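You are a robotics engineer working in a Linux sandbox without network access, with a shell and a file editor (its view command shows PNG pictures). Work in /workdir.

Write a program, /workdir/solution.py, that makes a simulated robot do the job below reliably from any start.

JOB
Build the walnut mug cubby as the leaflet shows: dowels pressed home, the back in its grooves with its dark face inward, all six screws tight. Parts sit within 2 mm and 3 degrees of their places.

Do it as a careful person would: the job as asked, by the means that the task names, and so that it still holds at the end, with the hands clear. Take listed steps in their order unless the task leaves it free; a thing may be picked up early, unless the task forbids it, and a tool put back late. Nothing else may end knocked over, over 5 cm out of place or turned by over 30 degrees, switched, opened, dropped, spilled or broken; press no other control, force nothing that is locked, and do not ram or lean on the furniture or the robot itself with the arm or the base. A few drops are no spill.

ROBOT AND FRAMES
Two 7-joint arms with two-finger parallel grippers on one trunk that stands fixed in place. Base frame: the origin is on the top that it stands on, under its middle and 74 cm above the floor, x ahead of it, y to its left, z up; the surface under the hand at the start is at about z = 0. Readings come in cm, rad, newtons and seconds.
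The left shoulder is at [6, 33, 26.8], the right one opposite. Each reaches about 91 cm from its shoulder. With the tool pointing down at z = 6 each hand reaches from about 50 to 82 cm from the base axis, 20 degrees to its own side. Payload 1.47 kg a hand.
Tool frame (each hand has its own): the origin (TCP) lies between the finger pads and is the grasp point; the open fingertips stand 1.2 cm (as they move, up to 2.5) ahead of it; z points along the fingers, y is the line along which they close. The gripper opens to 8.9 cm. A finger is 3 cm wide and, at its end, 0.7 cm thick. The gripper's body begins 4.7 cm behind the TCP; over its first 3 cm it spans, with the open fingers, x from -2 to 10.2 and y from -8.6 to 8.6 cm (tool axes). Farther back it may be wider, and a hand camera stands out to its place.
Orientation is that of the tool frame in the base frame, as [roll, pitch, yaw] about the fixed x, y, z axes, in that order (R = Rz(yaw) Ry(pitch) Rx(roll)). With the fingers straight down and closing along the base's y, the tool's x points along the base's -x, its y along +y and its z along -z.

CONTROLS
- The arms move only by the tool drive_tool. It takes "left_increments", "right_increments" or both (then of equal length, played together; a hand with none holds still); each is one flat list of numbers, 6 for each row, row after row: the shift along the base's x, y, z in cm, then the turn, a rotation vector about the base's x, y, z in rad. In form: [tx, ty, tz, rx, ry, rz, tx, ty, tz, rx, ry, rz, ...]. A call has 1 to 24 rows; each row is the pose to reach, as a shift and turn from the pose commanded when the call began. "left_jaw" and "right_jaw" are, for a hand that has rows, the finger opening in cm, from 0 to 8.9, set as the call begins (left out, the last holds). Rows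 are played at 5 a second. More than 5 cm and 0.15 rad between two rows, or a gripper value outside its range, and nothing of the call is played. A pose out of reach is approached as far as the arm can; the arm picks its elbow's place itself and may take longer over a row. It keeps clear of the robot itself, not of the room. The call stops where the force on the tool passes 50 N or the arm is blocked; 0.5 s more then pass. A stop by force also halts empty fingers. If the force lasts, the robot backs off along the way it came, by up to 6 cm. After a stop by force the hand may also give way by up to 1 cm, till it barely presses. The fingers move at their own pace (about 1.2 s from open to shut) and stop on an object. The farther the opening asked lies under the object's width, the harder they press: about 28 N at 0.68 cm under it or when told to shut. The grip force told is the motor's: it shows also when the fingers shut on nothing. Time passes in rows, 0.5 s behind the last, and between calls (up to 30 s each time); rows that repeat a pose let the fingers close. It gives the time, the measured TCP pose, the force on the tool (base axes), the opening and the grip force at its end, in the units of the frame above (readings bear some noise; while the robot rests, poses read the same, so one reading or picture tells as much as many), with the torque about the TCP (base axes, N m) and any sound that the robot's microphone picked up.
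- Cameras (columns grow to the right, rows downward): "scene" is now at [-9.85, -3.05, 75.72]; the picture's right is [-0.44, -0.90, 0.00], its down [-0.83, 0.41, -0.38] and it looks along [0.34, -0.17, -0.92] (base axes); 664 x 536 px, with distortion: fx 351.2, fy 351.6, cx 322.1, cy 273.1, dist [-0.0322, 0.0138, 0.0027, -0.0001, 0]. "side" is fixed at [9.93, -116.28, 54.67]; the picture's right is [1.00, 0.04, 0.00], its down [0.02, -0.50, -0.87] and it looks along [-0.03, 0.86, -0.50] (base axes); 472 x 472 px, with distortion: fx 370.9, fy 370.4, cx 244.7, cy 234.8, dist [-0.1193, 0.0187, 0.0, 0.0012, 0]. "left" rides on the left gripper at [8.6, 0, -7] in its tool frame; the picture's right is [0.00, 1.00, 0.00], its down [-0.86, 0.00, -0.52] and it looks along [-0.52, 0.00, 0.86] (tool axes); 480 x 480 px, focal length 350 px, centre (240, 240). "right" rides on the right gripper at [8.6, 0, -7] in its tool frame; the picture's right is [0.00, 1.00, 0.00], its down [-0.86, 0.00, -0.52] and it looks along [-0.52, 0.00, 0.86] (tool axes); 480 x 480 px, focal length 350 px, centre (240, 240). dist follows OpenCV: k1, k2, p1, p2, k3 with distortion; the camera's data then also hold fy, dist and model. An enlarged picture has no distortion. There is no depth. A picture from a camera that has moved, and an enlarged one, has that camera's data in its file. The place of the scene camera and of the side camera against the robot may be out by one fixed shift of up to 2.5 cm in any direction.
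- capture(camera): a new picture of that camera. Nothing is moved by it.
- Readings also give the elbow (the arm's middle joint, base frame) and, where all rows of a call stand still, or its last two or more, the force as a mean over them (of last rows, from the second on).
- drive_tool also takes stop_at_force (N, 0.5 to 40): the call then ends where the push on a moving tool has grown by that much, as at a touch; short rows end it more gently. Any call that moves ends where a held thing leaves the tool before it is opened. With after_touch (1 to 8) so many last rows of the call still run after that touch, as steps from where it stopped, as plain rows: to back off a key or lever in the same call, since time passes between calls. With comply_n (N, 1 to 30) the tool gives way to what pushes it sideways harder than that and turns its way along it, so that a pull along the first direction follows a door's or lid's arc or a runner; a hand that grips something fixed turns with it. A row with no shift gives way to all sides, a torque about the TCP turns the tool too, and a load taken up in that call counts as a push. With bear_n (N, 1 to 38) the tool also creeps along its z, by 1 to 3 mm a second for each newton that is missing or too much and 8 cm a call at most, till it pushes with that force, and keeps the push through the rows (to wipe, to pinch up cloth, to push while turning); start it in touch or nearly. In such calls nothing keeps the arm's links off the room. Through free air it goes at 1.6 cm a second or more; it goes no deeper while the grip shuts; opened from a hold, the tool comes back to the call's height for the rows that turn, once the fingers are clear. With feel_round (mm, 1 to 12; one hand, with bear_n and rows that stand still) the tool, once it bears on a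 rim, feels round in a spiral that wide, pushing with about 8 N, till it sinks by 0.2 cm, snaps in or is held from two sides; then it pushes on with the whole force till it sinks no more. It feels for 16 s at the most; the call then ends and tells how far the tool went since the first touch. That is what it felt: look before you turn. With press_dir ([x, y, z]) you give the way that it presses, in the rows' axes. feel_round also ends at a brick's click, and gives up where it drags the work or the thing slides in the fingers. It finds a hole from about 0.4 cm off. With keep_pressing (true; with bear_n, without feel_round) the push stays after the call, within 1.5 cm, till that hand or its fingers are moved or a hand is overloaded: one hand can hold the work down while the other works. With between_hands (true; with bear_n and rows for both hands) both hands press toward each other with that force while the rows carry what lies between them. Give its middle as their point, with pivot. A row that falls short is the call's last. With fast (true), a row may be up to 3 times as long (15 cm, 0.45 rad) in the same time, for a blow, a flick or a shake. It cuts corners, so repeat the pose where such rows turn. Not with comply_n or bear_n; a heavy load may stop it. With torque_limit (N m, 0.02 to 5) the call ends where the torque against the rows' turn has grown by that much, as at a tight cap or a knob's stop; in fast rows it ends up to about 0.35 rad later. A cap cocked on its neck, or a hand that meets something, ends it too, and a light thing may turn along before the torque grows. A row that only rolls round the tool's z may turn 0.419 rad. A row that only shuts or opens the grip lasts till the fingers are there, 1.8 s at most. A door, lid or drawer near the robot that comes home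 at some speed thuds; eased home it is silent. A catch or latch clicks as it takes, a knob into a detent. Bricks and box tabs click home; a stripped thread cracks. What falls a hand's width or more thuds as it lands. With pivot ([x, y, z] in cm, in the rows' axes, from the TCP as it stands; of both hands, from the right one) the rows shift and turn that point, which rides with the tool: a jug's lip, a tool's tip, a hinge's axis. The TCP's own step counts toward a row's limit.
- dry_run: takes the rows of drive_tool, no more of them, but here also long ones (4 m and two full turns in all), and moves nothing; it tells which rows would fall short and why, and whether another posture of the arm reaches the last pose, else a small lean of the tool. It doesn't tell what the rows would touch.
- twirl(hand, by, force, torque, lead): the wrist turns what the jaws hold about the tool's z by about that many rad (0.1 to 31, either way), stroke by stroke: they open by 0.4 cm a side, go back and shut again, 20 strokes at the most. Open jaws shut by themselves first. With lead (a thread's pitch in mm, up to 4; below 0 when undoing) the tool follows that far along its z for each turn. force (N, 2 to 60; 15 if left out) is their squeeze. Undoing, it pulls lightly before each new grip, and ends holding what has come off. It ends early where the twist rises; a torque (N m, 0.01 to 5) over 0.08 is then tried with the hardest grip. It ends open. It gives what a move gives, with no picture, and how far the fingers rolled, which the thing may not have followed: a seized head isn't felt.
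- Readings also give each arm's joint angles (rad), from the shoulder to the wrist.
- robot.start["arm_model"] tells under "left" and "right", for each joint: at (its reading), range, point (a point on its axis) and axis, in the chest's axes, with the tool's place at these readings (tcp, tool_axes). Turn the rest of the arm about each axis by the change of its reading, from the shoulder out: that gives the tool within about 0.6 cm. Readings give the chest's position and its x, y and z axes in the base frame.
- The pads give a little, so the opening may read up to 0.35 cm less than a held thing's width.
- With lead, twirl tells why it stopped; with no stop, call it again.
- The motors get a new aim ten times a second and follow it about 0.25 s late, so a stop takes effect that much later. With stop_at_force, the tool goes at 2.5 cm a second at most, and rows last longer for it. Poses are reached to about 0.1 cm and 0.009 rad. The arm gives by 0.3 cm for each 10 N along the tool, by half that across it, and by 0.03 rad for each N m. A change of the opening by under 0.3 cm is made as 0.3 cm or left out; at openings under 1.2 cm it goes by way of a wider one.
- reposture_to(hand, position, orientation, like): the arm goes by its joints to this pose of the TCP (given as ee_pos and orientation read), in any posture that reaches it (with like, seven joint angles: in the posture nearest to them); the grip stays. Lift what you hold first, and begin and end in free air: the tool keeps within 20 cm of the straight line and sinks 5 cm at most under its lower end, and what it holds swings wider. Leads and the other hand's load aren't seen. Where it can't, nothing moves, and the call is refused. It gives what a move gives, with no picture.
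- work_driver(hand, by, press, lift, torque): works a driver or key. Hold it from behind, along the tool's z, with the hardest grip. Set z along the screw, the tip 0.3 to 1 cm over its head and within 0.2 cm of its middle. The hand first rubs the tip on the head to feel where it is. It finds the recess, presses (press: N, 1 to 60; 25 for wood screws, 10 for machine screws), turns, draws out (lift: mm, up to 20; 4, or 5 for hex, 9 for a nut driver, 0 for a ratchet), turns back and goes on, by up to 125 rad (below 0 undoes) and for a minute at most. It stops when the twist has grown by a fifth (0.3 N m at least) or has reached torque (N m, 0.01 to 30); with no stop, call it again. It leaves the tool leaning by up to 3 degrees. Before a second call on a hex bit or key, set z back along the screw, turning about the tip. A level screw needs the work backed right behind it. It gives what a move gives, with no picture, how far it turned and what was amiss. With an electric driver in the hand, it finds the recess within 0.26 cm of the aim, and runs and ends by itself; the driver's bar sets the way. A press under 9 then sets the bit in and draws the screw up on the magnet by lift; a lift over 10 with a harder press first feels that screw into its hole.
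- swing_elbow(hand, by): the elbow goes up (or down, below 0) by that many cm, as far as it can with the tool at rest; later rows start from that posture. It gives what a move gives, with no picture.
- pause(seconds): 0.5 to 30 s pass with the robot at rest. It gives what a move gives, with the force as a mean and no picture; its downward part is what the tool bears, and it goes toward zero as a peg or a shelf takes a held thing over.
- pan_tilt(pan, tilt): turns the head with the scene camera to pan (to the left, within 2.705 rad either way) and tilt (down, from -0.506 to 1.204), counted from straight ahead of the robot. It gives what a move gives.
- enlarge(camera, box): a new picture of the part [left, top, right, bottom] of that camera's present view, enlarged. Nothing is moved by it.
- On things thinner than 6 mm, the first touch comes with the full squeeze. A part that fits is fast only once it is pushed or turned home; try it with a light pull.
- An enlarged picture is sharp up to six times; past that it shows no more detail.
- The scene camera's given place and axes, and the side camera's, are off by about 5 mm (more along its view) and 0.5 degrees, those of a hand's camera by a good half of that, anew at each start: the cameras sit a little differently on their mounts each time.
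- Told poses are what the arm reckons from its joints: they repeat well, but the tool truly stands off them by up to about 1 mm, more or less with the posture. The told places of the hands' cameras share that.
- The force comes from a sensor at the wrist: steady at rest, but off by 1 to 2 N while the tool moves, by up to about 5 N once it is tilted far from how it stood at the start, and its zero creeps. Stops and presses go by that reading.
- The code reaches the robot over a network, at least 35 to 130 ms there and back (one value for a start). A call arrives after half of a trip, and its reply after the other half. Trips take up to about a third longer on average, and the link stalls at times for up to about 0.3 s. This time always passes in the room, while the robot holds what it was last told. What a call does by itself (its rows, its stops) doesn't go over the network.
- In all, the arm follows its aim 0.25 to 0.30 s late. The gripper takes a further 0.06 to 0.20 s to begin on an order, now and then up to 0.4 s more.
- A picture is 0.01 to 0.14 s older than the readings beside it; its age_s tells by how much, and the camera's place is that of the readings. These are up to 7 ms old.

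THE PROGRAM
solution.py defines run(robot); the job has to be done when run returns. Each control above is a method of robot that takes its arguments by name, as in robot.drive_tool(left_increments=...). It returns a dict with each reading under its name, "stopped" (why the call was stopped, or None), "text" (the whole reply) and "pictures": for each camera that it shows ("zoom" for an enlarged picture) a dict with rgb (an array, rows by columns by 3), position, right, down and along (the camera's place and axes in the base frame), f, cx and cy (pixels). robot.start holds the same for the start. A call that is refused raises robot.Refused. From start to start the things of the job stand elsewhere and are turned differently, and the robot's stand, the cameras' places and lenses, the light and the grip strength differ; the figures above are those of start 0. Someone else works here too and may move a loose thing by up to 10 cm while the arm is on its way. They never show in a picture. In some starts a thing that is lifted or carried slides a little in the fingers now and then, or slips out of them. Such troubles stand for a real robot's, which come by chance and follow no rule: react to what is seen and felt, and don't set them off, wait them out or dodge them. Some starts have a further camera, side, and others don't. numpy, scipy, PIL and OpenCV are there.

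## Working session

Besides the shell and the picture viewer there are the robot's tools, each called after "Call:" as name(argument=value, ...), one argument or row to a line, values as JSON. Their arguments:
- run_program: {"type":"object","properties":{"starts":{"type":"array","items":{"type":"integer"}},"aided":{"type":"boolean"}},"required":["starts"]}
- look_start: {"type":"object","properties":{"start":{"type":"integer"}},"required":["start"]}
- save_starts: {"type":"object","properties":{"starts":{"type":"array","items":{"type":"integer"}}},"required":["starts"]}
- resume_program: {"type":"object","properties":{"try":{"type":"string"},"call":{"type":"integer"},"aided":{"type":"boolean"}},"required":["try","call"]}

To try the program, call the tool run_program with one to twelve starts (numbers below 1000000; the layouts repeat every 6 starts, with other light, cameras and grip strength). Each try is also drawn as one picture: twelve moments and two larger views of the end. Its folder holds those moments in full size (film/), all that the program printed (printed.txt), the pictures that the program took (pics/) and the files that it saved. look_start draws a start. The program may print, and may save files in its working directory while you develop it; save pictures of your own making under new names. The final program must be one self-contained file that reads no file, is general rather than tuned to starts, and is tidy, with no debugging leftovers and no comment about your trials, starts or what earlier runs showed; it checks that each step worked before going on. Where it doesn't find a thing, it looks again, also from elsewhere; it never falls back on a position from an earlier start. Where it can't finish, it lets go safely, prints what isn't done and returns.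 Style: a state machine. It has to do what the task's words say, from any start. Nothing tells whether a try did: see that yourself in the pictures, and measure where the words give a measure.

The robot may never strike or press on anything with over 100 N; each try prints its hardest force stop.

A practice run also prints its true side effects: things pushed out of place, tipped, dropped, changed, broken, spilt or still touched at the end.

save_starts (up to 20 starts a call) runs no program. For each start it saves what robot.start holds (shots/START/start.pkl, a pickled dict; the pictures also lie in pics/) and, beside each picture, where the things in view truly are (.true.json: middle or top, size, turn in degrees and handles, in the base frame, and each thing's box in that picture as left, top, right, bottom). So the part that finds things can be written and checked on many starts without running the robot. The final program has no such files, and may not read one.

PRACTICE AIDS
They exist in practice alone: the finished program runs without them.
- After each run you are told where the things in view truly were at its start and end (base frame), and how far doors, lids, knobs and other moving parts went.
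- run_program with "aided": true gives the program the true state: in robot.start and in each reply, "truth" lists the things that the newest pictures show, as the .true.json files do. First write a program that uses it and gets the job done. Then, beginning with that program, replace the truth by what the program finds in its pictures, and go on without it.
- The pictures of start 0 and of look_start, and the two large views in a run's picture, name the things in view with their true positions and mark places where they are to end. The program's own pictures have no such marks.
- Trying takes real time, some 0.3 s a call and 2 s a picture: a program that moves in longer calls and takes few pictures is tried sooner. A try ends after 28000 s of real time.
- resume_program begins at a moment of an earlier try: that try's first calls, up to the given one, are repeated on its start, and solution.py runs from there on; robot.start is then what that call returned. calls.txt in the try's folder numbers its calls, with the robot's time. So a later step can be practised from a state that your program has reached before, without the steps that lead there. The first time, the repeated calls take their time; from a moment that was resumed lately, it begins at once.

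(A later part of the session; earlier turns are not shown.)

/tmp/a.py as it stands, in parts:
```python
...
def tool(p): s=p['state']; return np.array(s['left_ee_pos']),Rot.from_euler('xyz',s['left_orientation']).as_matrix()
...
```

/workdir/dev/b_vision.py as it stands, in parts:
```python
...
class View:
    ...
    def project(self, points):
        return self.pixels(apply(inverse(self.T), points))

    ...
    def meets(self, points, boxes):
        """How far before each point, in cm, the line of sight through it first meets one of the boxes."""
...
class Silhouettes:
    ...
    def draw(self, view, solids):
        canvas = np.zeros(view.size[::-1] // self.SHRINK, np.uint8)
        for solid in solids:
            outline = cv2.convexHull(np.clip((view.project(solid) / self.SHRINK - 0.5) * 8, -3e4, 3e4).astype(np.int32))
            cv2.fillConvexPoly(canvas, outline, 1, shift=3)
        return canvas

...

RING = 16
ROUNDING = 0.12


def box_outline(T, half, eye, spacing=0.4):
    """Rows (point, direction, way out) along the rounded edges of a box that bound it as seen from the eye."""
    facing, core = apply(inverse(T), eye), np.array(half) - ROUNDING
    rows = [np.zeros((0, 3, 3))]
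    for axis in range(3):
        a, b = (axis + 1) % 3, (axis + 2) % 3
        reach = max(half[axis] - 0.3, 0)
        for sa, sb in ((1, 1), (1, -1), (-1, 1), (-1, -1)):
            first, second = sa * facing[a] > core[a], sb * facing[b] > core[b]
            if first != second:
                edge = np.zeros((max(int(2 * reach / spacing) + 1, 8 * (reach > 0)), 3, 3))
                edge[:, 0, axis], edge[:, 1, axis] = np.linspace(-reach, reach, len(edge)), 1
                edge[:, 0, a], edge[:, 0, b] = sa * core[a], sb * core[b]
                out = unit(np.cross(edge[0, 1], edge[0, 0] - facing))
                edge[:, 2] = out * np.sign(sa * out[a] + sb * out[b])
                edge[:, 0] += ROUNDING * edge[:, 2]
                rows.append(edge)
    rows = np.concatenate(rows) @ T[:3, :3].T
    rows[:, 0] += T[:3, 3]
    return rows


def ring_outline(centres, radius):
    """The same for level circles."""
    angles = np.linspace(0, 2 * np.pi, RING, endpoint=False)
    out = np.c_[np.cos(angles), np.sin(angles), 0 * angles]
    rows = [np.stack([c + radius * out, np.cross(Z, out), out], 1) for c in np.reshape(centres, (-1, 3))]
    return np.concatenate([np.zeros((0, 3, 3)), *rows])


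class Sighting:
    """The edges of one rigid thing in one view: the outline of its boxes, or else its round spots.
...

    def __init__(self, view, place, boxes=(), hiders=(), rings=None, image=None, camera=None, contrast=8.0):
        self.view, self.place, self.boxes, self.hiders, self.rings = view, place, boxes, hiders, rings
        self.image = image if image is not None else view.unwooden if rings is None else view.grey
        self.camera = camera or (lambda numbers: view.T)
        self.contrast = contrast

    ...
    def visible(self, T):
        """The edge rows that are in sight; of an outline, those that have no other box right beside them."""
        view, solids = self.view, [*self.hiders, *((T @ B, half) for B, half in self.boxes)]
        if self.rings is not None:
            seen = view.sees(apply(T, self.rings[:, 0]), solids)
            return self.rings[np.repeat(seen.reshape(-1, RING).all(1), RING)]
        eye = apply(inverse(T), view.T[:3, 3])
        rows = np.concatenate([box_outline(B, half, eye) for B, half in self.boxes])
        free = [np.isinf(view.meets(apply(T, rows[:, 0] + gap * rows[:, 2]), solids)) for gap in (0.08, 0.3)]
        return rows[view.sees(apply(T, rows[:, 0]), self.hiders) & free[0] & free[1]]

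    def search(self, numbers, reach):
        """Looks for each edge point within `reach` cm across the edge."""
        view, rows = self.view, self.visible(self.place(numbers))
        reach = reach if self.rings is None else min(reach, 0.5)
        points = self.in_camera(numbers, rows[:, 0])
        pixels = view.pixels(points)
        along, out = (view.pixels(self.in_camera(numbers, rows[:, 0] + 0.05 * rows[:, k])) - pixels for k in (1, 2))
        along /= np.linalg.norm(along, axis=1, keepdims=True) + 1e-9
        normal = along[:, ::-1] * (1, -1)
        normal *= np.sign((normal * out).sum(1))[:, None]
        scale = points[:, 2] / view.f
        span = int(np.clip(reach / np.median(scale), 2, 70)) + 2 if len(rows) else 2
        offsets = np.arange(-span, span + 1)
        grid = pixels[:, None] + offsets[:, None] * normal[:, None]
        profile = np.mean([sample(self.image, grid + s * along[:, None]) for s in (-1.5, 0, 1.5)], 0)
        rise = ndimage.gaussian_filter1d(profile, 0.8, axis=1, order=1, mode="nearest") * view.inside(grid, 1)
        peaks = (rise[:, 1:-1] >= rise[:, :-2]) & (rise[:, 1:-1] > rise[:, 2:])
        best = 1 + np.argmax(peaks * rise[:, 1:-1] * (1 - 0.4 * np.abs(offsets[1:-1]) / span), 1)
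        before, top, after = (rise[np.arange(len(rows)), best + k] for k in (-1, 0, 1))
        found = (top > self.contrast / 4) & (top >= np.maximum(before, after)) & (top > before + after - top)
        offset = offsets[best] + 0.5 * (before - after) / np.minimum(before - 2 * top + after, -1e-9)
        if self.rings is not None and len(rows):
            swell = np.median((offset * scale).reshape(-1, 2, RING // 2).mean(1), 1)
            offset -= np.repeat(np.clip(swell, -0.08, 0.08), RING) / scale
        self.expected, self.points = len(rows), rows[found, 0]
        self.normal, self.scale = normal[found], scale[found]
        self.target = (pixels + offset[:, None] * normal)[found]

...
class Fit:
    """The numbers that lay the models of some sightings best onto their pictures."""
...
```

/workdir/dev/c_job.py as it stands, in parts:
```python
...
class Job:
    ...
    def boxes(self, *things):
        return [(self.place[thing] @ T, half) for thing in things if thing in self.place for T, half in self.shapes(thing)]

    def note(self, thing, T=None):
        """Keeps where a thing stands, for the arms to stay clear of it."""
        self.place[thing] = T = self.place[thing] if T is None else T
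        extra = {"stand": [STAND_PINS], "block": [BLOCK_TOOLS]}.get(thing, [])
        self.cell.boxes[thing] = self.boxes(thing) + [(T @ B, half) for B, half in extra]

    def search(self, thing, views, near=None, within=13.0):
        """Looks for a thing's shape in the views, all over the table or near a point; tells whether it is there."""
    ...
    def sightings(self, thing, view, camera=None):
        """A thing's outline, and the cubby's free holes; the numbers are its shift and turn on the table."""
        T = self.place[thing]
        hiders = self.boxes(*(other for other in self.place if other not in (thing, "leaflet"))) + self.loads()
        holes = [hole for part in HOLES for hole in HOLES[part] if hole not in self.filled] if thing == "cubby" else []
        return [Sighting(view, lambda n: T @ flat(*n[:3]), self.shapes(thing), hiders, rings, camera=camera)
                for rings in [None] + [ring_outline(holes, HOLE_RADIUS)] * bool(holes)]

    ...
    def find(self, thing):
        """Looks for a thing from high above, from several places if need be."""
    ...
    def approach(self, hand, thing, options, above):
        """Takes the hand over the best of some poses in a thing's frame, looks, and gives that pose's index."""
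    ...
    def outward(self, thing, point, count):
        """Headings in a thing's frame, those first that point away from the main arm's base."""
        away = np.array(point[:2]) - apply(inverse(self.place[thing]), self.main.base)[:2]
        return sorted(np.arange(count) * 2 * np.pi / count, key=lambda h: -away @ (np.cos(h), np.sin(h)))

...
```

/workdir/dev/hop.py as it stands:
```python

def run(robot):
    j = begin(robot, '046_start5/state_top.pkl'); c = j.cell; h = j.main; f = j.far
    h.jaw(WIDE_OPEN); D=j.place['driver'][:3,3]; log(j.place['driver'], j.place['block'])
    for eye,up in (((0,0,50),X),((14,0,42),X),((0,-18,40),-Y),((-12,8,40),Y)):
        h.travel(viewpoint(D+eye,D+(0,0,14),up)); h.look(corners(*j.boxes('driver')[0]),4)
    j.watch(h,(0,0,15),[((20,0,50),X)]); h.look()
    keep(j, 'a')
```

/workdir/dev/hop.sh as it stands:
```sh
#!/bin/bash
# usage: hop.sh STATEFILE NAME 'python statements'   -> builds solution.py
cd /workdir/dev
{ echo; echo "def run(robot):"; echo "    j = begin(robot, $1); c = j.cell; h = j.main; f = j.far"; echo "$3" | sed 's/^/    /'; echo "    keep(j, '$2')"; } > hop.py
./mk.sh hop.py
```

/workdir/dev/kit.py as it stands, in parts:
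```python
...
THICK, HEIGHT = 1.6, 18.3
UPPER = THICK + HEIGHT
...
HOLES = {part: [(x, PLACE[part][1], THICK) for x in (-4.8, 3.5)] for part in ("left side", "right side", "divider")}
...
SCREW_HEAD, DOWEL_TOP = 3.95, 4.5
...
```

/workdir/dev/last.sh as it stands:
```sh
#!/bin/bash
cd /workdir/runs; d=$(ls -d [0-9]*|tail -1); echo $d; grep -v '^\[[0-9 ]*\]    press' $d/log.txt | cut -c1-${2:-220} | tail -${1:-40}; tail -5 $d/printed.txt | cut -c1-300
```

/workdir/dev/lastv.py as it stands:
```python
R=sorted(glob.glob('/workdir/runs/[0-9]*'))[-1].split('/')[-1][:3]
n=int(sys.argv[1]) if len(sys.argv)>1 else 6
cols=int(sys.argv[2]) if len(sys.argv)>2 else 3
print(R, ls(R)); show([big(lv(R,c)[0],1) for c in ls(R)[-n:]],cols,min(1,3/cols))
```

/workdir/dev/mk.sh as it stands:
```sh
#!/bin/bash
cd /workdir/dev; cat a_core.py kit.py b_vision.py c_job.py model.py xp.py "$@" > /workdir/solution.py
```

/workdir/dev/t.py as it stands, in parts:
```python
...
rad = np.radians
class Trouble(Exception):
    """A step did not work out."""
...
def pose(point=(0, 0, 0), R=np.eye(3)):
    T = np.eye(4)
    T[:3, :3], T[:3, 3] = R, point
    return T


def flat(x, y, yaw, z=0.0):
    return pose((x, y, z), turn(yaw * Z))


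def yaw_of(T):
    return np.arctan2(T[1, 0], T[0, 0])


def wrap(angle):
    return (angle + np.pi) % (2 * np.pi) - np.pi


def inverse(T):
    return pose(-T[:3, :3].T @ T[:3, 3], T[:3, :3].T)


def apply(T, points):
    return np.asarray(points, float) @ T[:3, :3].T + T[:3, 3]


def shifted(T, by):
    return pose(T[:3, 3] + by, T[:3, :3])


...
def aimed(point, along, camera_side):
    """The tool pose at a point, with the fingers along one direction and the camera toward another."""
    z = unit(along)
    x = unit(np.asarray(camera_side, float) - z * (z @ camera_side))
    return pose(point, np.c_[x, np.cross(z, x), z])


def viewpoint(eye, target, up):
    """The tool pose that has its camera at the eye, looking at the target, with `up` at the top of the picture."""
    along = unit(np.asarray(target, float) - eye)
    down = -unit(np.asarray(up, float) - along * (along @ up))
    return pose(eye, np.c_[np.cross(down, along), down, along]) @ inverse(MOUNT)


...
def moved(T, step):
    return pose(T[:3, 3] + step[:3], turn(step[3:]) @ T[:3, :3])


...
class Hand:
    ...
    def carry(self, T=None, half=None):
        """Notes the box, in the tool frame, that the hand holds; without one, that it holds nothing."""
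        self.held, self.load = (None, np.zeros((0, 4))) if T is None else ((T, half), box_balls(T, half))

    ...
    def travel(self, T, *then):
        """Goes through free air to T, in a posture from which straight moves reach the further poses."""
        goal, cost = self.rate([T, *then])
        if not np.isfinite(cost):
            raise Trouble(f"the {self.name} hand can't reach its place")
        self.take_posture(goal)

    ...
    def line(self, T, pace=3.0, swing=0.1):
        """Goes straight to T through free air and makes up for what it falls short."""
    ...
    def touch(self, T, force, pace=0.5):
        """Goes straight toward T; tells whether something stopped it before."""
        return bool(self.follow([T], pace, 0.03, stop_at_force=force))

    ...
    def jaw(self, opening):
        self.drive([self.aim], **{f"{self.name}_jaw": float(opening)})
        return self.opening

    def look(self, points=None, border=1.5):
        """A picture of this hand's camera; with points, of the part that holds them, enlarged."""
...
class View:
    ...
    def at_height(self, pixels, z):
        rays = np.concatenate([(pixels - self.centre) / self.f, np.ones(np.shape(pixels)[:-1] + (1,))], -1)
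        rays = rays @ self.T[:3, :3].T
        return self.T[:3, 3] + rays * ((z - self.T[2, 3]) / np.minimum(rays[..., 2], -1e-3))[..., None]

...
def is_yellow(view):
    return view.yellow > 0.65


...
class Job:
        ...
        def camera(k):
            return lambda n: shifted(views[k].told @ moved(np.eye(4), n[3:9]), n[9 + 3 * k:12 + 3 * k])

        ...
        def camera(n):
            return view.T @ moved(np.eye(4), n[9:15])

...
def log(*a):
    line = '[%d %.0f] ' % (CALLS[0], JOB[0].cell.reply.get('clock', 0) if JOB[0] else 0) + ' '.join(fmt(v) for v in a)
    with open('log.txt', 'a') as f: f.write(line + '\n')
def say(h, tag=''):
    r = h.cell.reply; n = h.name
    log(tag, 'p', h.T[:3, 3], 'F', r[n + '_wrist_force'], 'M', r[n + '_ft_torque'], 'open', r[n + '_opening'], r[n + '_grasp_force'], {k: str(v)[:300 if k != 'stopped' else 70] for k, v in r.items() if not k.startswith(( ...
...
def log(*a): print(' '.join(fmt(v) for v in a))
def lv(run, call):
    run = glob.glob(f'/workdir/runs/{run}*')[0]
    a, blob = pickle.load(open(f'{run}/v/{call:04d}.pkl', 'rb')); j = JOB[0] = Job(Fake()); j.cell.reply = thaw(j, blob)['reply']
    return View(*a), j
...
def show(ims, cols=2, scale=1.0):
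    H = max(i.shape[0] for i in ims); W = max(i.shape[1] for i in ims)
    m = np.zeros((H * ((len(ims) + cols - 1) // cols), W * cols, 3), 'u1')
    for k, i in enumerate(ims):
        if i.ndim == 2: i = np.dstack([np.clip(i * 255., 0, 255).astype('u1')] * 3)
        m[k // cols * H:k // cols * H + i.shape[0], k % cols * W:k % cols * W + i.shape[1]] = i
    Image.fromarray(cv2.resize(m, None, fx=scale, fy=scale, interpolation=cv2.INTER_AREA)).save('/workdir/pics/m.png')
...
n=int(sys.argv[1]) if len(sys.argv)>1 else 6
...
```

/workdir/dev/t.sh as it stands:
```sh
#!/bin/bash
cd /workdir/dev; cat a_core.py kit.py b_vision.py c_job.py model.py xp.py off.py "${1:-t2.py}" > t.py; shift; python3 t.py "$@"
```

View /workdir/pics/m.png

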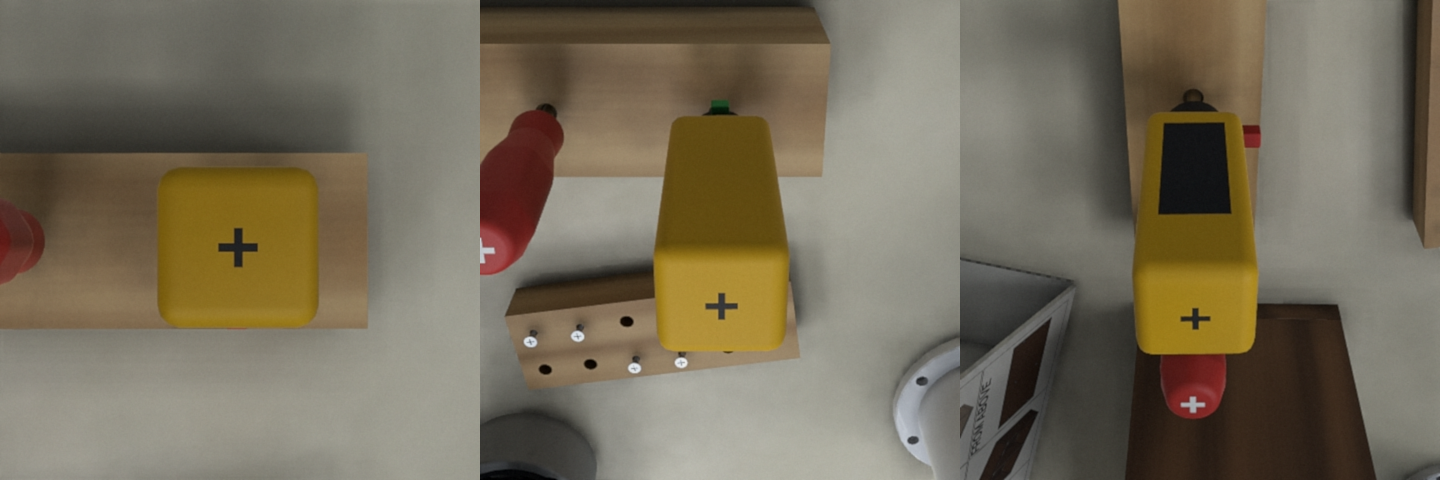

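```bash
cd /workdir/dev; cat >> kit.py <<'EOF'

DRIVER_TOP, DRIVER_TIP = 22.6, 0.6
DRIVER_GRIP = aimed((0, 0, DRIVER_TOP - 3.3), -Z, X)
EOF
cat >> c_job.py <<'EOF'

    # the screws

    def find_driver(self):
        """Finds the middle and the turn of the driver's square upper end, from straight above."""
        hand = self.main
        for _ in range(4):
            T = self.place["driver"]
            hand.travel(viewpoint(T[:3, 3] + 50 * Z, T[:3, 3], X))
            view = hand.look(apply(T, (0, 0, DRIVER_TOP)), 6)
            patches = cv2.findContours(is_yellow(view).astype(np.uint8), cv2.RETR_EXTERNAL, cv2.CHAIN_APPROX_NONE)[0]
            outline = max(patches, key=cv2.contourArea, default=np.zeros((1, 1, 2)))[:, 0] + 0.5
            middle, size, angle = cv2.minAreaRect(view.at_height(outline, DRIVER_TOP - 0.5)[:, :2].astype(np.float32))
            log("driver", middle, size, angle)
            if np.abs(np.subtract(size, 4.2)).max() < 0.35:
                self.note("driver", flat(*middle, yaw_of(T) + wrap(4 * (rad(angle) - yaw_of(T))) / 4))
                return
            if not self.search("driver", [hand.look()], T[:3, 3]):
                break
        raise Trouble("the driver is not to be seen")

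    def fetch_driver(self):
        hand = self.main
        hand.jaw(6.5)
        self.find_driver()
        grip = self.place["driver"] @ DRIVER_GRIP
        hand.travel(shifted(grip, 8 * Z), grip, shifted(grip, 12 * Z))
        hand.touch(grip, 6); say(hand, "at driver")
        hand.jaw(0); say(hand, "shut")
        self.driver_grip = hand.T
        del self.place["driver"], self.cell.boxes["driver"]
        hand.line(shifted(hand.aim, 8 * Z), 1.0); say(hand, "lifted")
        hand.carry(pose((0, 0, 7.7)), (2.1, 2.1, 11))
        self.tip = np.array([0, 0, DRIVER_GRIP[2, 3] - DRIVER_TIP])
EOF
./hop.sh "'046_start5/state_top.pkl'" a "j.fetch_driver(); keep(j,'driver')
h.look(); h.look(apply(h.T,j.tip),3)
T=aimed((22,-10,22.5),-Z,X); h.travel(shifted(T,8*Z),T); h.line(T); h.look(apply(h.T,j.tip),3)
T=j.place['stand']@pose((0,0,3.1+j.tip[2])); T=aimed(T[:3,3],-Z,X); h.line(shifted(h.aim,5*Z)); h.line(shifted(T,5*Z)); h.look(); h.look(apply(h.T,j.tip),4); h.line(shifted(T,1.2*Z)); h.touch(shifted(T,-1*Z),3,.1); say(h,'stand touch'); h.look(apply(h.T,j.tip),3); h.line(shifted(T,3*Z))
f.travel(viewpoint((30,-32,22),h.T[:3,3]-(0,0,12),Z)); f.look(); f.look(apply(h.T,j.tip),6)"
```

```text
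(no output)
```

Call:
resume_program(
  try="046_start5",
  call=834,
)

```text
start 5: the program ran to its end; ended at 1386 s after 37 calls; force stops 0; side effects: cubby drivers power is still touched; picture: runs/048_start5/film.png
truly, at the start (base frame, cm): cubby bottom middle [21.4, 25.7, 0.8], turned -96.0 degrees; cubby side middle [24.2, 73.5, 8.3], turned 17.0 degrees; cubby side middle [27.4, 63.0, 8.3], turned 17.0 degrees; cubby divider middle [25.8, 68.2, 7.7], turned 17.0 degrees; cubby back middle [28.9, 57.9, 10.5], turned 17.0 degrees; cubby top middle [22.5, 79.3, 8.3], turned 17.0 degrees; wooden dowel middle [11.6, -2.9, 3.0], turned -82.0 degrees; wooden dowel middle [12.0, -5.9, 3.0], turned -82.0 degrees; wooden dowel middle [13.3, -14.8, 3.0], turned -82.0 degrees; wooden dowel middle [13.8, -17.8, 3.0], turned -82.0 degrees; wooden dowel middle [15.4, -8.4, 3.0], turned -82.0 degrees; wooden dowel middle [15.9, -11.4, 3.0], turned -82.0 degrees; cross screwdriver middle [31.0, -5.9, 10.1], turned -90.0 degrees; electric cross screwdriver middle [30.9, -14.3, 15.9], turned -90.0 degrees; way bar (green end pushed in: it drives in; red: o middle [30.4, -14.3, 10.8], slid to 0.5 (shut -0.5, open 0.5); board holder middle [25.6, 68.7, 2.0], turned -73.0 degrees
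truly, at the end (base frame, cm): cubby bottom middle [28.1, 24.1, 0.8], turned -91.0 degrees; cubby side middle [28.4, 40.3, 10.8], turned 169.0 degrees; cubby side middle [27.7, 7.9, 10.8], turned -130.0 degrees; cubby divider middle [27.4, 24.1, 10.8], turned -117.0 degrees; cubby back middle [34.6, 23.9, 10.7], turned -91.0 degrees; cubby top middle [27.3, 24.3, 20.9], turned -87.0 degrees; wood screw middle [12.4, -8.9, 2.3], turned -82.0 degrees; wood screw middle [12.9, -11.8, 2.3], turned -82.0 degrees; wood screw middle [14.5, -2.5, 2.3], turned -82.0 degrees; wood screw middle [15.0, -5.5, 2.3], turned -82.0 degrees; wood screw middle [16.3, -14.3, 2.3], turned -82.0 degrees; wood screw middle [16.8, -17.3, 2.3], turned -82.0 degrees; electric cross screwdriver middle [14.3, -10.0, 21.4], turned -90.0 degrees; way bar (green end pushed in: it drives in; red: o middle [13.8, -10.0, 16.4], slid to 0.5 (shut -0.5, open 0.5); electric cross screwdriver shaft middle [14.4, -10.0, 11.0], turned to -0.5 degrees (shut 0.0, open 360.0); tool block middle [31.0, -10.0, 3.5], turned -90.0 degrees
truly, parts that move: way bar (green end pushed in: it drives in; red: o slides from -5 (shut) to 5 (open) mm: 5 at the start, 5 to 5 on the way, 5 at the end; electric cross screwdriver shaft turns from 0 (shut) to 360 (open) degrees: -0 at the start, -0.5 to 0.3 on the way, -0.5 at the end
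```

```bash
cd /workdir/dev; ./last.sh 40 200; ./t.sh lastv.py 9 3
```

```text
048_start5
[839 1347] driver [ 30.774 -14.283] [4.099 4.123] 0.0622
[842 1354] at driver p [ 30.77 -14.3   19.24] F [ 1.2  0.2 -1.1] M [-0.05  0.19 -0.02] open 6.53 0.2 {}
[843 1356] shut p [ 30.77 -14.3   19.24] F [ 1.1  0.4 -0.4] M [-0.07  0.17 -0.01] open 4.19 27.5 {}
[844 1358] lifted p [ 30.8  -14.27  27.25] F [ 1.1  0.4 -4.5] M [-0.07  0.17 -0.02] open 4.19 27.4 {}
[844 1358] KEEP driver
[861 1375] stand touch p [ 14.16 -10.11  21.76] F [ 1.1  0.3 -3.3] M [-0.06  0.17 -0.02] open 4.19 27.2 {'stopped': 'stopped in row 15 (left hand): the force on the tool changed by as muc'}
[871 1386] KEEP a
048 [839, 846, 848, 853, 857, 859, 863, 869, 871]
```

View /workdir/pics/m.png

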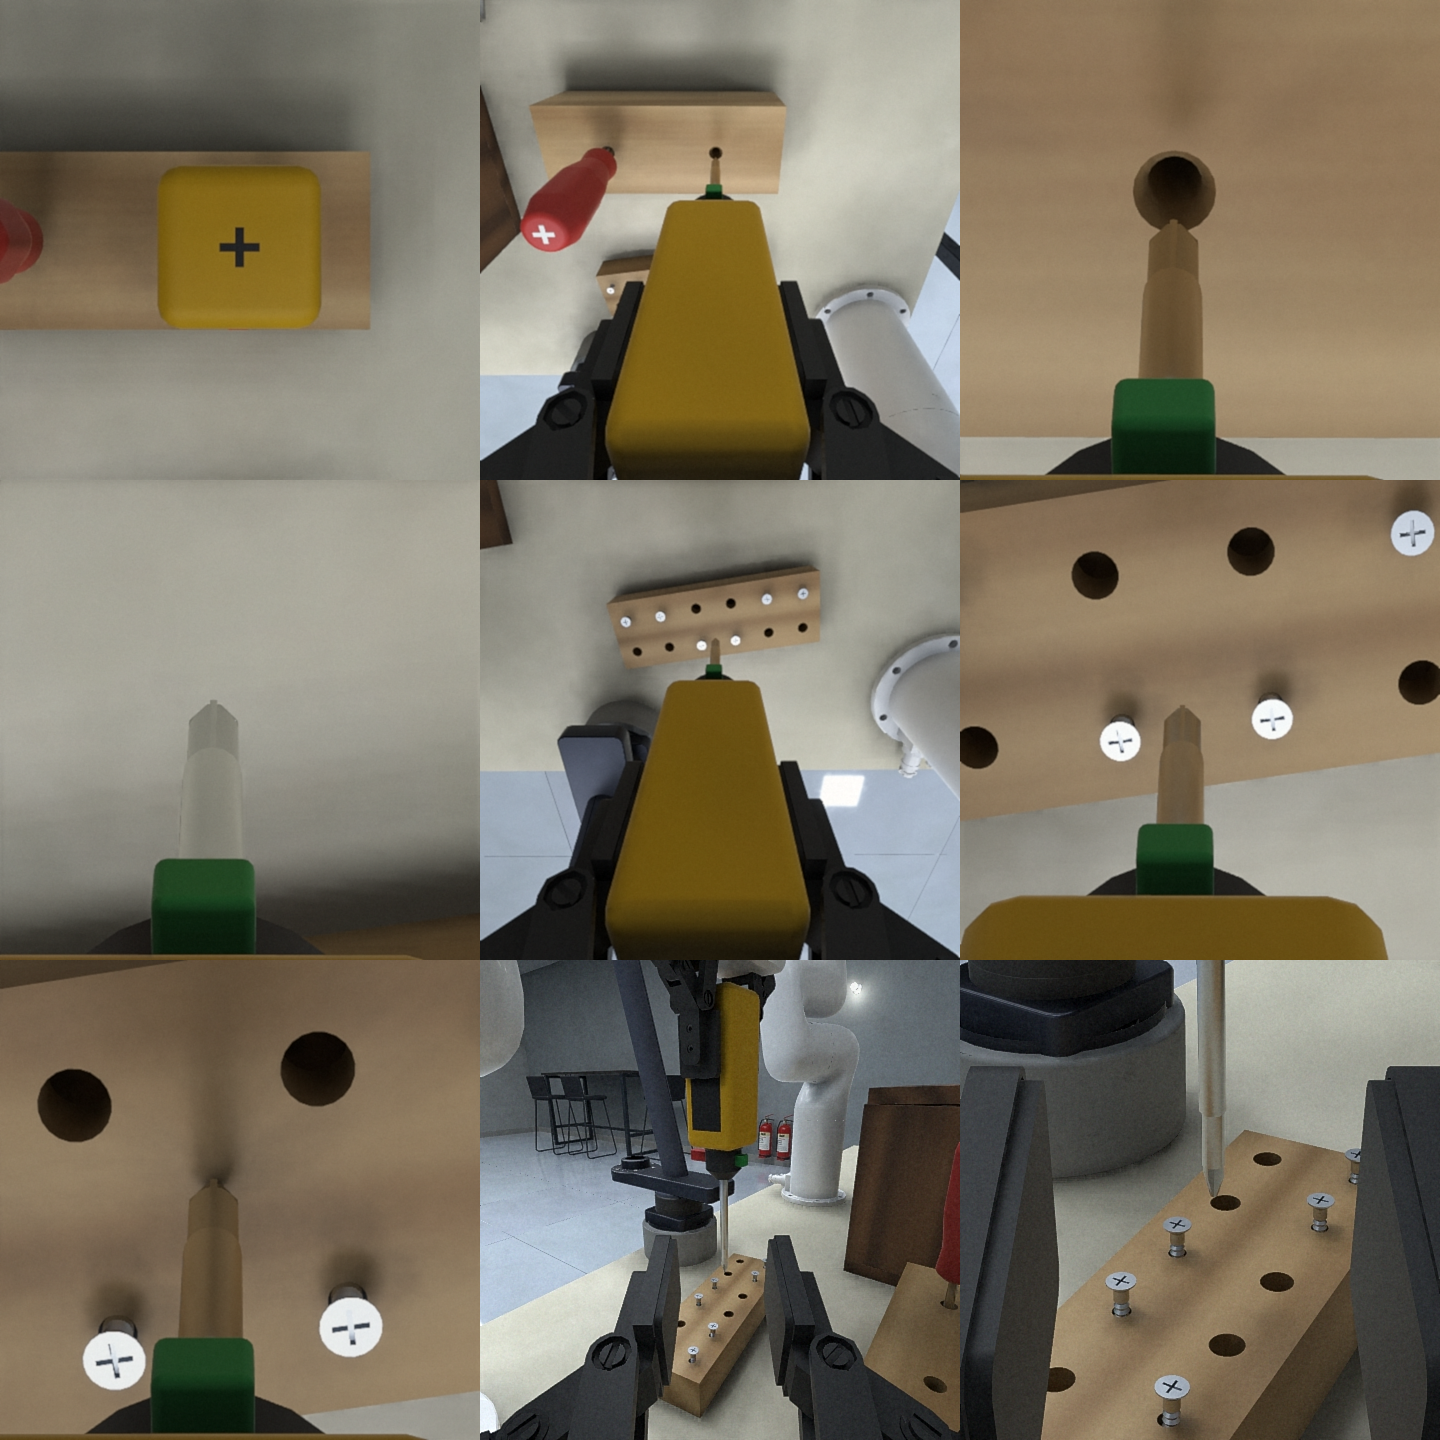

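```bash
cd /workdir/dev; python3 - <<'EOF'
s=open('b_vision.py').read()
s=s.replace("RING = 16\nROUNDING = 0.12\n","RING = 16\n")
s=s.replace("def box_outline(T, half, eye, spacing=0.4):","def box_outline(T, half, eye, rounding, spacing=0.4):")
s=s.replace("np.array(half) - ROUNDING","np.array(half) - rounding").replace("reach = max(half[axis] - 0.3, 0)","reach = max(core[axis] - 0.18, 0)").replace("+= ROUNDING * edge","+= rounding * edge")
s=s.replace("camera=None, contrast=8.0):","camera=None, rounding=0.12):").replace("self.contrast = contrast","self.rounding = rounding").replace("(top > self.contrast / 4)","(top > 2)")
s=s.replace("box_outline(B, half, eye) for","box_outline(B, half, eye, self.rounding) for")
open('b_vision.py','w').write(s)
EOF
grep -n "contrast" c_job.py
cat > t2.py <<'EOF'
def yel(v): return -100*v.yellow
ims=[]
for call,tip in ((848,(1173-960,220)),(853,(213,700-480)),(859,(1182-960,706-480)),(863,(214,1179-960))):
    v,j=lv('048',call); ray=np.r_[(np.array(tip)+.5-v.centre)/v.f,1]; C=inverse(v.tool)@v.T; d=C[:3,:3]@ray
    print(call, C[:3,3]+d*(18.7-C[2,3])/d[2])
for r in (.4,.5,.6,.7):
  for call in (846,857):
    v,j=lv('048',call); L=11.0
    s=Sighting(v,lambda n: v.tool@moved(np.eye(4),n[:6]),[(pose((0,0,-3.3+L/2)),(2.1,2.1,L/2))],image=yel(v),rounding=r)
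    v.fingers=[]
    f=Fit([s],(.3,.2,.5,.02,.03,.02),.6); print(r,f.solution,f.support,f.doubt,'tip',apply(moved(np.eye(4),f.numbers),(0,0,18.7)))
  ims+=draw([s],f.solution,2)
show(ims[1:3],2,.8)
EOF
./t.sh t2.py
```

```text
848 [ 0.295 -0.031 18.7  ]
853 [ 0.295 -0.031 18.7  ]
859 [ 0.276 -0.029 18.7  ]
863 [ 0.308 -0.018 18.7  ]
0.4 [0. 0. 0. 0. 0. 0. 0.] 0.0 [0.3  0.2  0.5  0.02 0.03 0.02] tip [ 0.   0.  18.7]
0.4 [0. 0. 0. 0. 0. 0. 0.] 0.0 [0.3  0.2  0.5  0.02 0.03 0.02] tip [ 0.   0.  18.7]
0.5 [0. 0. 0. 0. 0. 0. 0.] 0.0 [0.3  0.2  0.5  0.02 0.03 0.02] tip [ 0.   0.  18.7]
0.5 [0. 0. 0. 0. 0. 0. 0.] 0.0 [0.3  0.2  0.5  0.02 0.03 0.02] tip [ 0.   0.  18.7]
0.6 [0. 0. 0. 0. 0. 0. 0.] 0.0 [0.3  0.2  0.5  0.02 0.03 0.02] tip [ 0.   0.  18.7]
0.6 [0. 0. 0. 0. 0. 0. 0.] 0.0 [0.3  0.2  0.5  0.02 0.03 0.02] tip [ 0.   0.  18.7]
0.7 [0. 0. 0. 0. 0. 0. 0.] 0.0 [0.3  0.2  0.5  0.02 0.03 0.02] tip [ 0.   0.  18.7]
0.7 [0. 0. 0. 0. 0. 0. 0.] 0.0 [0.3  0.2  0.5  0.02 0.03 0.02] tip [ 0.   0.  18.7]
```

View /workdir/pics/m.png

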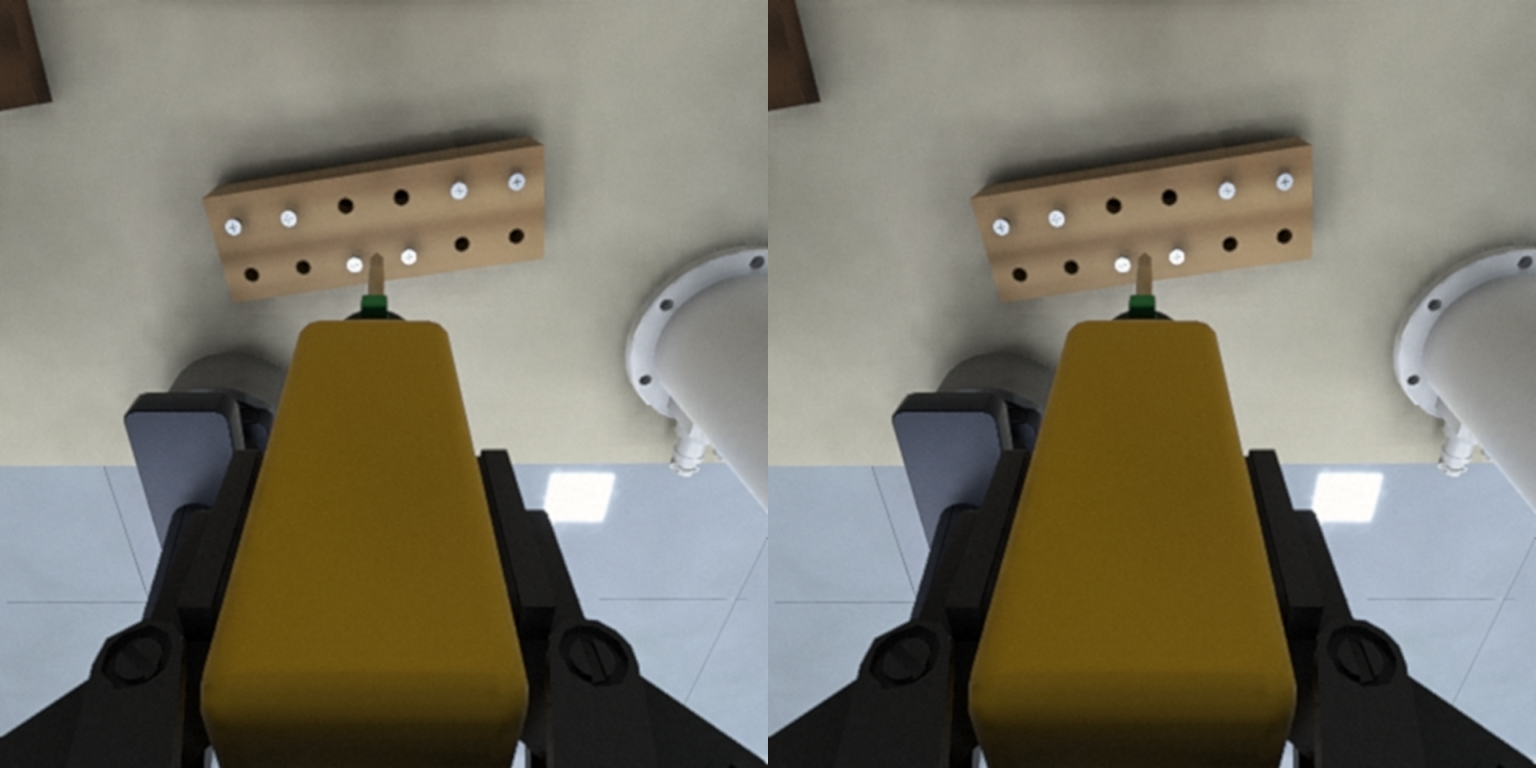

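```bash
cd /workdir/dev; python3 - <<'EOF'
s=open('b_vision.py').read()
s=s.replace("free = [np.isinf(view.meets(apply(T, rows[:, 0] + gap * rows[:, 2]), solids)) for gap in (0.08, 0.3)]","free = [np.isinf(view.meets(apply(T, rows[:, 0] + (gap + 0.42 * self.rounding) * rows[:, 2]), solids))\n                for gap in (0.03, 0.25)]")
open('b_vision.py','w').write(s)
EOF
./t.sh t2.py
```

```text
848 [ 0.295 -0.031 18.7  ]
853 [ 0.295 -0.031 18.7  ]
859 [ 0.276 -0.029 18.7  ]
863 [ 0.308 -0.018 18.7  ]
0.4 [-0.027 -0.032  0.099 -0.    -0.03   0.002  0.11 ] 0.8676470588235294 [0.049 0.018 0.053 0.003 0.007 0.014] tip [-0.591 -0.026 18.79 ]
0.4 [-0.032 -0.036  0.123  0.001 -0.031  0.002  0.114] 0.8676470588235294 [0.05  0.019 0.055 0.003 0.007 0.014] tip [-0.618 -0.059 18.814]
0.5 [ 0.055 -0.037  0.012  0.001 -0.031  0.002  0.104] 0.8970588235294118 [0.05  0.018 0.051 0.003 0.007 0.015] tip [-0.527 -0.048 18.703]
0.5 [ 0.049 -0.036  0.037  0.001 -0.032  0.002  0.101] 0.8676470588235294 [0.051 0.018 0.052 0.003 0.008 0.015] tip [-0.548 -0.06  18.727]
0.6 [ 0.135 -0.035 -0.068  0.    -0.032  0.002  0.089] 0.8787878787878788 [0.052 0.018 0.051 0.003 0.008 0.015] tip [-0.468 -0.038 18.622]
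0.6 [ 0.13  -0.039 -0.051  0.001 -0.033  0.002  0.082] 0.9090909090909091 [0.052 0.018 0.05  0.003 0.008 0.015] tip [-0.48  -0.067 18.639]
0.7 [ 0.215 -0.037 -0.153  0.    -0.033  0.001  0.076] 0.8636363636363636 [0.053 0.017 0.05  0.003 0.008 0.016] tip [-0.401 -0.04  18.536]
0.7 [ 0.194 -0.038 -0.145  0.001 -0.03   0.001  0.074] 0.8939393939393939 [0.058 0.017 0.048 0.003 0.009 0.016] tip [-0.372 -0.065 18.547]
```

```bash
cd /workdir/dev; python3 - <<'EOF'
s=open('kit.py').read()
s+='''SCREW, HEAD_RADIUS, TOP = 3.5, 0.4, UPPER + THICK
SCREW_HOLES = [(x, y, TOP) for y in (16.2, -16.2, 0) for x in (-4.8, 3.5)]
'''
open('kit.py','w').write(s)
s=open('b_vision.py').read()
s+='''

def bit_point(view, expected):
    """The ray to the point of the driver's bit, which mirrors what lies behind it a little darker; and its contrast."""
    scale = view.f / np.linalg.norm(expected - view.T[:3, 3])
    across, down = np.meshgrid(*[np.arange(-int(0.55 * scale), int(0.55 * scale) + 1) / scale] * 2)
    depth = np.minimum((down + 0.02 - np.abs(across)) * 0.7, 0.27 - np.abs(across))
    inner, outer = (depth > 0) & (depth < 0.1), (depth < 0) & (depth > -0.1)
    contrast = cv2.filter2D(np.log(view.grey), -1, outer / outer.sum() - inner / inner.sum())
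    pixels = np.moveaxis(np.mgrid[:view.size[1], :view.size[0]][::-1], 0, -1) + 0.5
    contrast[np.abs(pixels - view.project(expected))[..., 0] > 0.4 * scale] = 0
    best = np.unravel_index(np.argmax(contrast), contrast.shape)
    return view.T[:3, :3] @ np.r_[(pixels[best] - view.centre) / view.f, 1], contrast[best]


def green_spot(view):
    """Where the green end of the driver's bar shows, as a direction from the camera."""
    rows, columns = np.nonzero(view.red < -0.4)
    return (np.array([columns.mean(), rows.mean()]) + 0.5 - view.centre) / view.f if len(rows) > 20 else np.zeros(2)
'''
open('b_vision.py','w').write(s)
EOF
cat > t2.py <<'EOF'
for call in (848,853,859,863):
    v,j=lv('048',call); d,c=bit_point(v,apply(v.tool,(0,0,18.7))); C=apply(inverse(v.tool),v.T[:3,3]); d=v.tool[:3,:3].T@d
    print(call, C+d*(18.7-C[2])/d[2], c, green_spot(v)*25, (v.red<-.4).sum())
for call in (846,857):
    v,j=lv('048',call); print(green_spot(v)*25,(v.red<-.4).sum(), np.percentile(v.red,[0,.01,.1,1,5]))
EOF
./t.sh t2.py
```

```text
848 [ 1.19  -0.014 18.7  ] 0.8593664 [-0.429 -3.422] 9043
853 [-1.735  0.219 18.7  ] 0.33077568 [-0.428 -3.422] 9013
859 [-1.724  0.222 18.7  ] 0.432268 [-0.432 -3.423] 4914
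863 [-1.707  0.219 18.7  ] 0.34612 [-0.436 -3.434] 8956
[-0.433 -3.481] 153 [-0.859 -0.748 -0.1   -0.08  -0.049]
[-0.438 -3.482] 152 [-0.797 -0.722 -0.102 -0.085 -0.078]
```

```bash
cd /workdir/dev; python3 - <<'EOF'
s=open('b_vision.py').read()
i=s.index("\n\ndef bit_point")
s=s[:i]+'''

def bar_end(view):
    """The direction from the camera, as right and down over ahead, to the green end of the driver's bar."""
    rows, columns = np.nonzero(view.red < -0.4)
    if len(rows) < 20:
        raise Trouble("the driver isn't seen in the hand")
    return (np.array([np.median(columns), np.median(rows)]) + 0.5 - view.centre) / view.f


def bit_point(view, distance):
    """The ray to the point of the driver's bit, which mirrors what lies behind it a little darker."""
    scale = view.f / distance
    across, down = np.meshgrid(*[np.arange(-int(0.55 * scale), int(0.55 * scale) + 1) / scale] * 2)
    depth = np.minimum((down + 0.02 - np.abs(across)) * 0.7, 0.27 - np.abs(across))
    inner, outer = (depth > 0) & (depth < 0.1), (depth < 0) & (depth > -0.1)
    contrast = cv2.filter2D(np.log(view.grey), -1, outer / outer.sum() - inner / inner.sum())
    rays = (np.moveaxis(np.mgrid[:view.size[1], :view.size[0]][::-1], 0, -1) + 0.5 - view.centre) / view.f
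    contrast[np.abs(rays - bar_end(view) - BAR_TO_BIT).max(-1) > 0.45 / distance] = 0
    log("bit", contrast.max(), rays.reshape(-1, 2)[np.argmax(contrast)] - bar_end(view))
    if contrast.max() < 0.02:
        raise Trouble("the driver's bit isn't seen")
    return view.T[:3, :3] @ np.r_[rays.reshape(-1, 2)[np.argmax(contrast)], 1]
'''
open('b_vision.py','w').write(s)
EOF
echo "BAR_TO_BIT = (0.004, -0.09)" >> kit.py
cat > t2.py <<'EOF'
for call in (848,853,859,863):
    v,j=lv('048',call); d=bit_point(v,26.5); C=apply(inverse(v.tool),v.T[:3,3]); d=v.tool[:3,:3].T@d
    print(call, C+d*(18.7-C[2])/d[2], bar_end(v)*25)
EOF
./t.sh t2.py
```

```text
bit 0.145 [ 0.004 -0.093]
848 [ 0.153 -0.044 18.7  ] [-0.435 -3.425]
bit 0.2 [ 0.004 -0.099]
853 [ 0.32  -0.031 18.7  ] [-0.423 -3.425]
bit 0.266 [ 0.004 -0.099]
859 [ 0.311 -0.029 18.7  ] [-0.425 -3.424]
bit 0.155 [ 0.005 -0.102]
863 [ 0.41  -0.018 18.7  ] [-0.435 -3.437]
```

```bash
cd /workdir/dev; sed -i 's/BAR_TO_BIT = (0.004, -0.09)/BAR_TO_BIT = (0.004, -0.098)/' kit.py; sed -i 's/(down + 0.02 - np.abs(across))/(down + 0.045 - np.abs(across))/' b_vision.py
python3 - <<'EOF'
s=open('c_job.py').read()
old=s[s.index('        holes = [hole for part in HOLES'):s.index('        return [Sighting(view, lambda n: T @ flat(*n[:3])')]
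new='''        holes = SCREW_HOLES if "top" in self.built else [hole for part in HOLES for hole in HOLES[part]]
        holes = [hole for hole in holes if hole not in self.filled and thing == "cubby"]
'''
s=s.replace(old,new)
i=s.index("    def fetch_driver(self):")
s=s[:i]+'''    def fetch_driver(self):
        hand = self.main
        self.find("block")
        hand.jaw(6.5)
        self.find_driver()
        grip = self.place["driver"] @ DRIVER_GRIP
        hand.travel(shifted(grip, 8 * Z), grip, shifted(grip, 12 * Z))
        hand.touch(grip, 6); say(hand, "at driver")
        hand.jaw(0); say(hand, "shut")
        self.holster = inverse(self.place["block"]) @ self.place.pop("driver")
        del self.cell.boxes["driver"]
        self.tip = np.array([0, 0, hand.T[2, 3] - DRIVER_TIP])
        hand.line(shifted(hand.aim, 11.5 * Z), 1.0); say(hand, "lifted")
        hand.carry(pose((0, 0, 9.5)), (2.1, 2.1, 12.5))
        self.gauge_bit()

    def gauge_bit(self):
        """Finds the bit's point in the hand, of which only its distance along the tool is known."""
        hand = self.main
        view = hand.look(apply(hand.T, self.tip), 3)
        eye = apply(inverse(view.tool), view.T[:3, 3])
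        ray = view.tool[:3, :3].T @ bit_point(view, np.linalg.norm(self.tip - eye))
        self.tip, self.bar = eye + ray * (self.tip[2] - eye[2]) / ray[2], bar_end(view)
        log("tip", self.tip, self.bar * 25)

    def bit_poses(self, thing, point, count):
        """The tool's poses in a thing's frame with the bit on a point, the handiest first."""
        return [flat(*point[:2], heading, point[2]) @ aimed((0, 0, 0), -Z, X) @ pose(-self.tip)
                for heading in self.outward(thing, point, count)]

    def work_driver(self, **options):
        hand = self.main
        reply = self.cell.call("work_driver", hand=hand.name, **options)
        hand.aim = hand.T
        say(hand, "worked"); log(reply["text"][:900]); log("bit at", apply(hand.T, self.tip))
        return reply

    def fetch_screw(self):
        hand, pin = self.main, self.screws[0]
        options = self.bit_poses("stand", (*pin, SCREW_HEAD), 4)
        T = options[self.approach(hand, "stand", options, 3)]
        T, head = self.place["stand"] @ T, apply(self.place["stand"], (*pin, SCREW_HEAD))
        view = hand.look([head, apply(hand.T, self.tip)], 3)
        log("bar", (bar_end(view) - self.bar) * 25)
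        fit = Fit([Sighting(view, lambda n: pose((*n[:2], 0)), rings=ring_outline(head, HEAD_RADIUS), image=-view.grey)], (0.2, 0.2), 0.5)
        log("head", head, fit.numbers, fit.support, fit.doubt)
        T = shifted(T, (*fit.numbers, 0))
        hand.line(shifted(T, 0.5 * Z))
        log("bit at", apply(hand.T, self.tip))
        self.work_driver(by=1.0, press=6, lift=20)
        hand.look(apply(hand.T, self.tip), 3)
        hand.line(shifted(T, 7 * Z), 1.0)
        view = hand.look(apply(hand.T, self.tip), 3)
        log("bar", (bar_end(view) - self.bar) * 25)
        self.screws.remove(pin)

    def drive_screw(self, hole):
        hand = self.main
        options = self.bit_poses("cubby", np.add(hole, (0, 0, SCREW - 0.25)), 8)
        T = options[self.approach(hand, "cubby", options, 4)]
        T = self.place["cubby"] @ T
        hand.line(shifted(T, 0.5 * Z))
        view = hand.look(apply(hand.T, self.tip), 3)
        log("bar", (bar_end(view) - self.bar) * 25, "bit at", apply(hand.T, self.tip))
        self.work_driver(by=60.0, press=25, lift=15)
        hand.line(shifted(T, 2 * Z), 1.0)
        view = hand.look([apply(hand.T, self.tip), apply(self.place["cubby"], hole)], 3)
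        log("bar", (bar_end(view) - self.bar) * 25)
        self.filled.append(hole)
'''
open('c_job.py','w').write(s)
EOF
./hop.sh "'043_start5/state_held.pkl'" a "j.lay_top(); h.jaw(WIDE_OPEN); j.watch(h,(0,0,15),[((20,0,50),X)]); h.look()
j.fetch_driver(); keep(j,'driver'); j.fetch_screw(); keep(j,'screw'); j.drive_screw(SCREW_HOLES[0]); j.fetch_screw(); j.drive_screw(SCREW_HOLES[1])"
```

```text
(no output)
```

Call:
resume_program(
  try="043_start5",
  call=771,
)

```text
start 5: the program crashed; ended at 1343 s after 66 calls; force stops 0; side effects: cubby drivers power is still touched; picture: runs/049_start5/film.png
truly, at the start (base frame, cm): cubby bottom middle [21.4, 25.7, 0.8], turned -96.0 degrees; cubby side middle [24.2, 73.5, 8.3], turned 17.0 degrees; cubby side middle [27.4, 63.0, 8.3], turned 17.0 degrees; cubby divider middle [25.8, 68.2, 7.7], turned 17.0 degrees; cubby back middle [28.9, 57.9, 10.5], turned 17.0 degrees; cubby top middle [22.5, 79.3, 8.3], turned 17.0 degrees; wooden dowel middle [11.6, -2.9, 3.0], turned -82.0 degrees; wooden dowel middle [12.0, -5.9, 3.0], turned -82.0 degrees; wooden dowel middle [13.3, -14.8, 3.0], turned -82.0 degrees; wooden dowel middle [13.8, -17.8, 3.0], turned -82.0 degrees; wooden dowel middle [15.4, -8.4, 3.0], turned -82.0 degrees; wooden dowel middle [15.9, -11.4, 3.0], turned -82.0 degrees; cross screwdriver middle [31.0, -5.9, 10.1], turned -90.0 degrees; electric cross screwdriver middle [30.9, -14.3, 15.9], turned -90.0 degrees; way bar (green end pushed in: it drives in; red: o middle [30.4, -14.3, 10.8], slid to 0.5 (shut -0.5, open 0.5); board holder middle [25.6, 68.7, 2.0], turned -73.0 degrees
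truly, at the end (base frame, cm): cubby bottom middle [28.0, 24.1, 0.8], turned -91.0 degrees; cubby side middle [28.4, 40.3, 10.8], turned 114.0 degrees; cubby side middle [27.7, 7.9, 10.8], turned 104.0 degrees; cubby divider middle [27.4, 24.1, 10.8], turned -124.0 degrees; cubby back middle [34.6, 23.9, 10.7], turned -91.0 degrees; cubby top middle [27.9, 24.1, 20.7], turned -91.0 degrees; wood screw middle [12.9, -11.8, 2.3], turned -82.0 degrees; wood screw middle [14.5, -2.5, 2.3], turned -82.0 degrees; electric cross screwdriver middle [30.9, -14.3, 27.4], turned -90.0 degrees; way bar (green end pushed in: it drives in; red: o middle [30.4, -14.3, 22.3], slid to 0.5 (shut -0.5, open 0.5); electric cross screwdriver shaft middle [31.0, -14.2, 17.0], turned to -0.0 degrees (shut 0.0, open 360.0); cross screwdriver middle [30.9, -5.9, 10.1], turned -90.0 degrees; tool block middle [31.0, -10.0, 3.5], turned -90.0 degrees; screw stand middle [14.1, -10.1, 1.6], turned -82.0 degrees
truly, parts that move: way bar (green end pushed in: it drives in; red: o slides from -5 (shut) to 5 (open) mm: 5 at the start, 5 to 5 on the way, 5 at the end; electric cross screwdriver shaft turns from 0 (shut) to 360 (open) degrees: -0 at the start, -0 to -0 on the way, -0 at the end
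Traceback (most recent call last):
  File "solution.py", line 1599, in run
    j.fetch_driver(); keep(j,'driver'); j.fetch_screw(); keep(j,'screw'); j.drive_screw(SCREW_HOLES[0]); j.fetch_screw(); j.drive_screw(SCREW_HOLES[1])
                                        ~~~~~~~~~~~~~^^
  File "solution.py", line 1488, in fetch_screw
    T = options[self.approach(hand, "stand", options, 3)]
                ~~~~~~~~~~~~~^^^^^^^^^^^^^^^^^^^^^^^^^^^
  File "solution.py", line 1018, in approach
    best = hand.choose([[shifted(T, above * Z), T] for T in targets])
  File "solution.py", line 337, in choose
    raise Trouble(f"the {self.name} hand can't reach its place")
<run_path>.Trouble: the left hand can't reach its place
```

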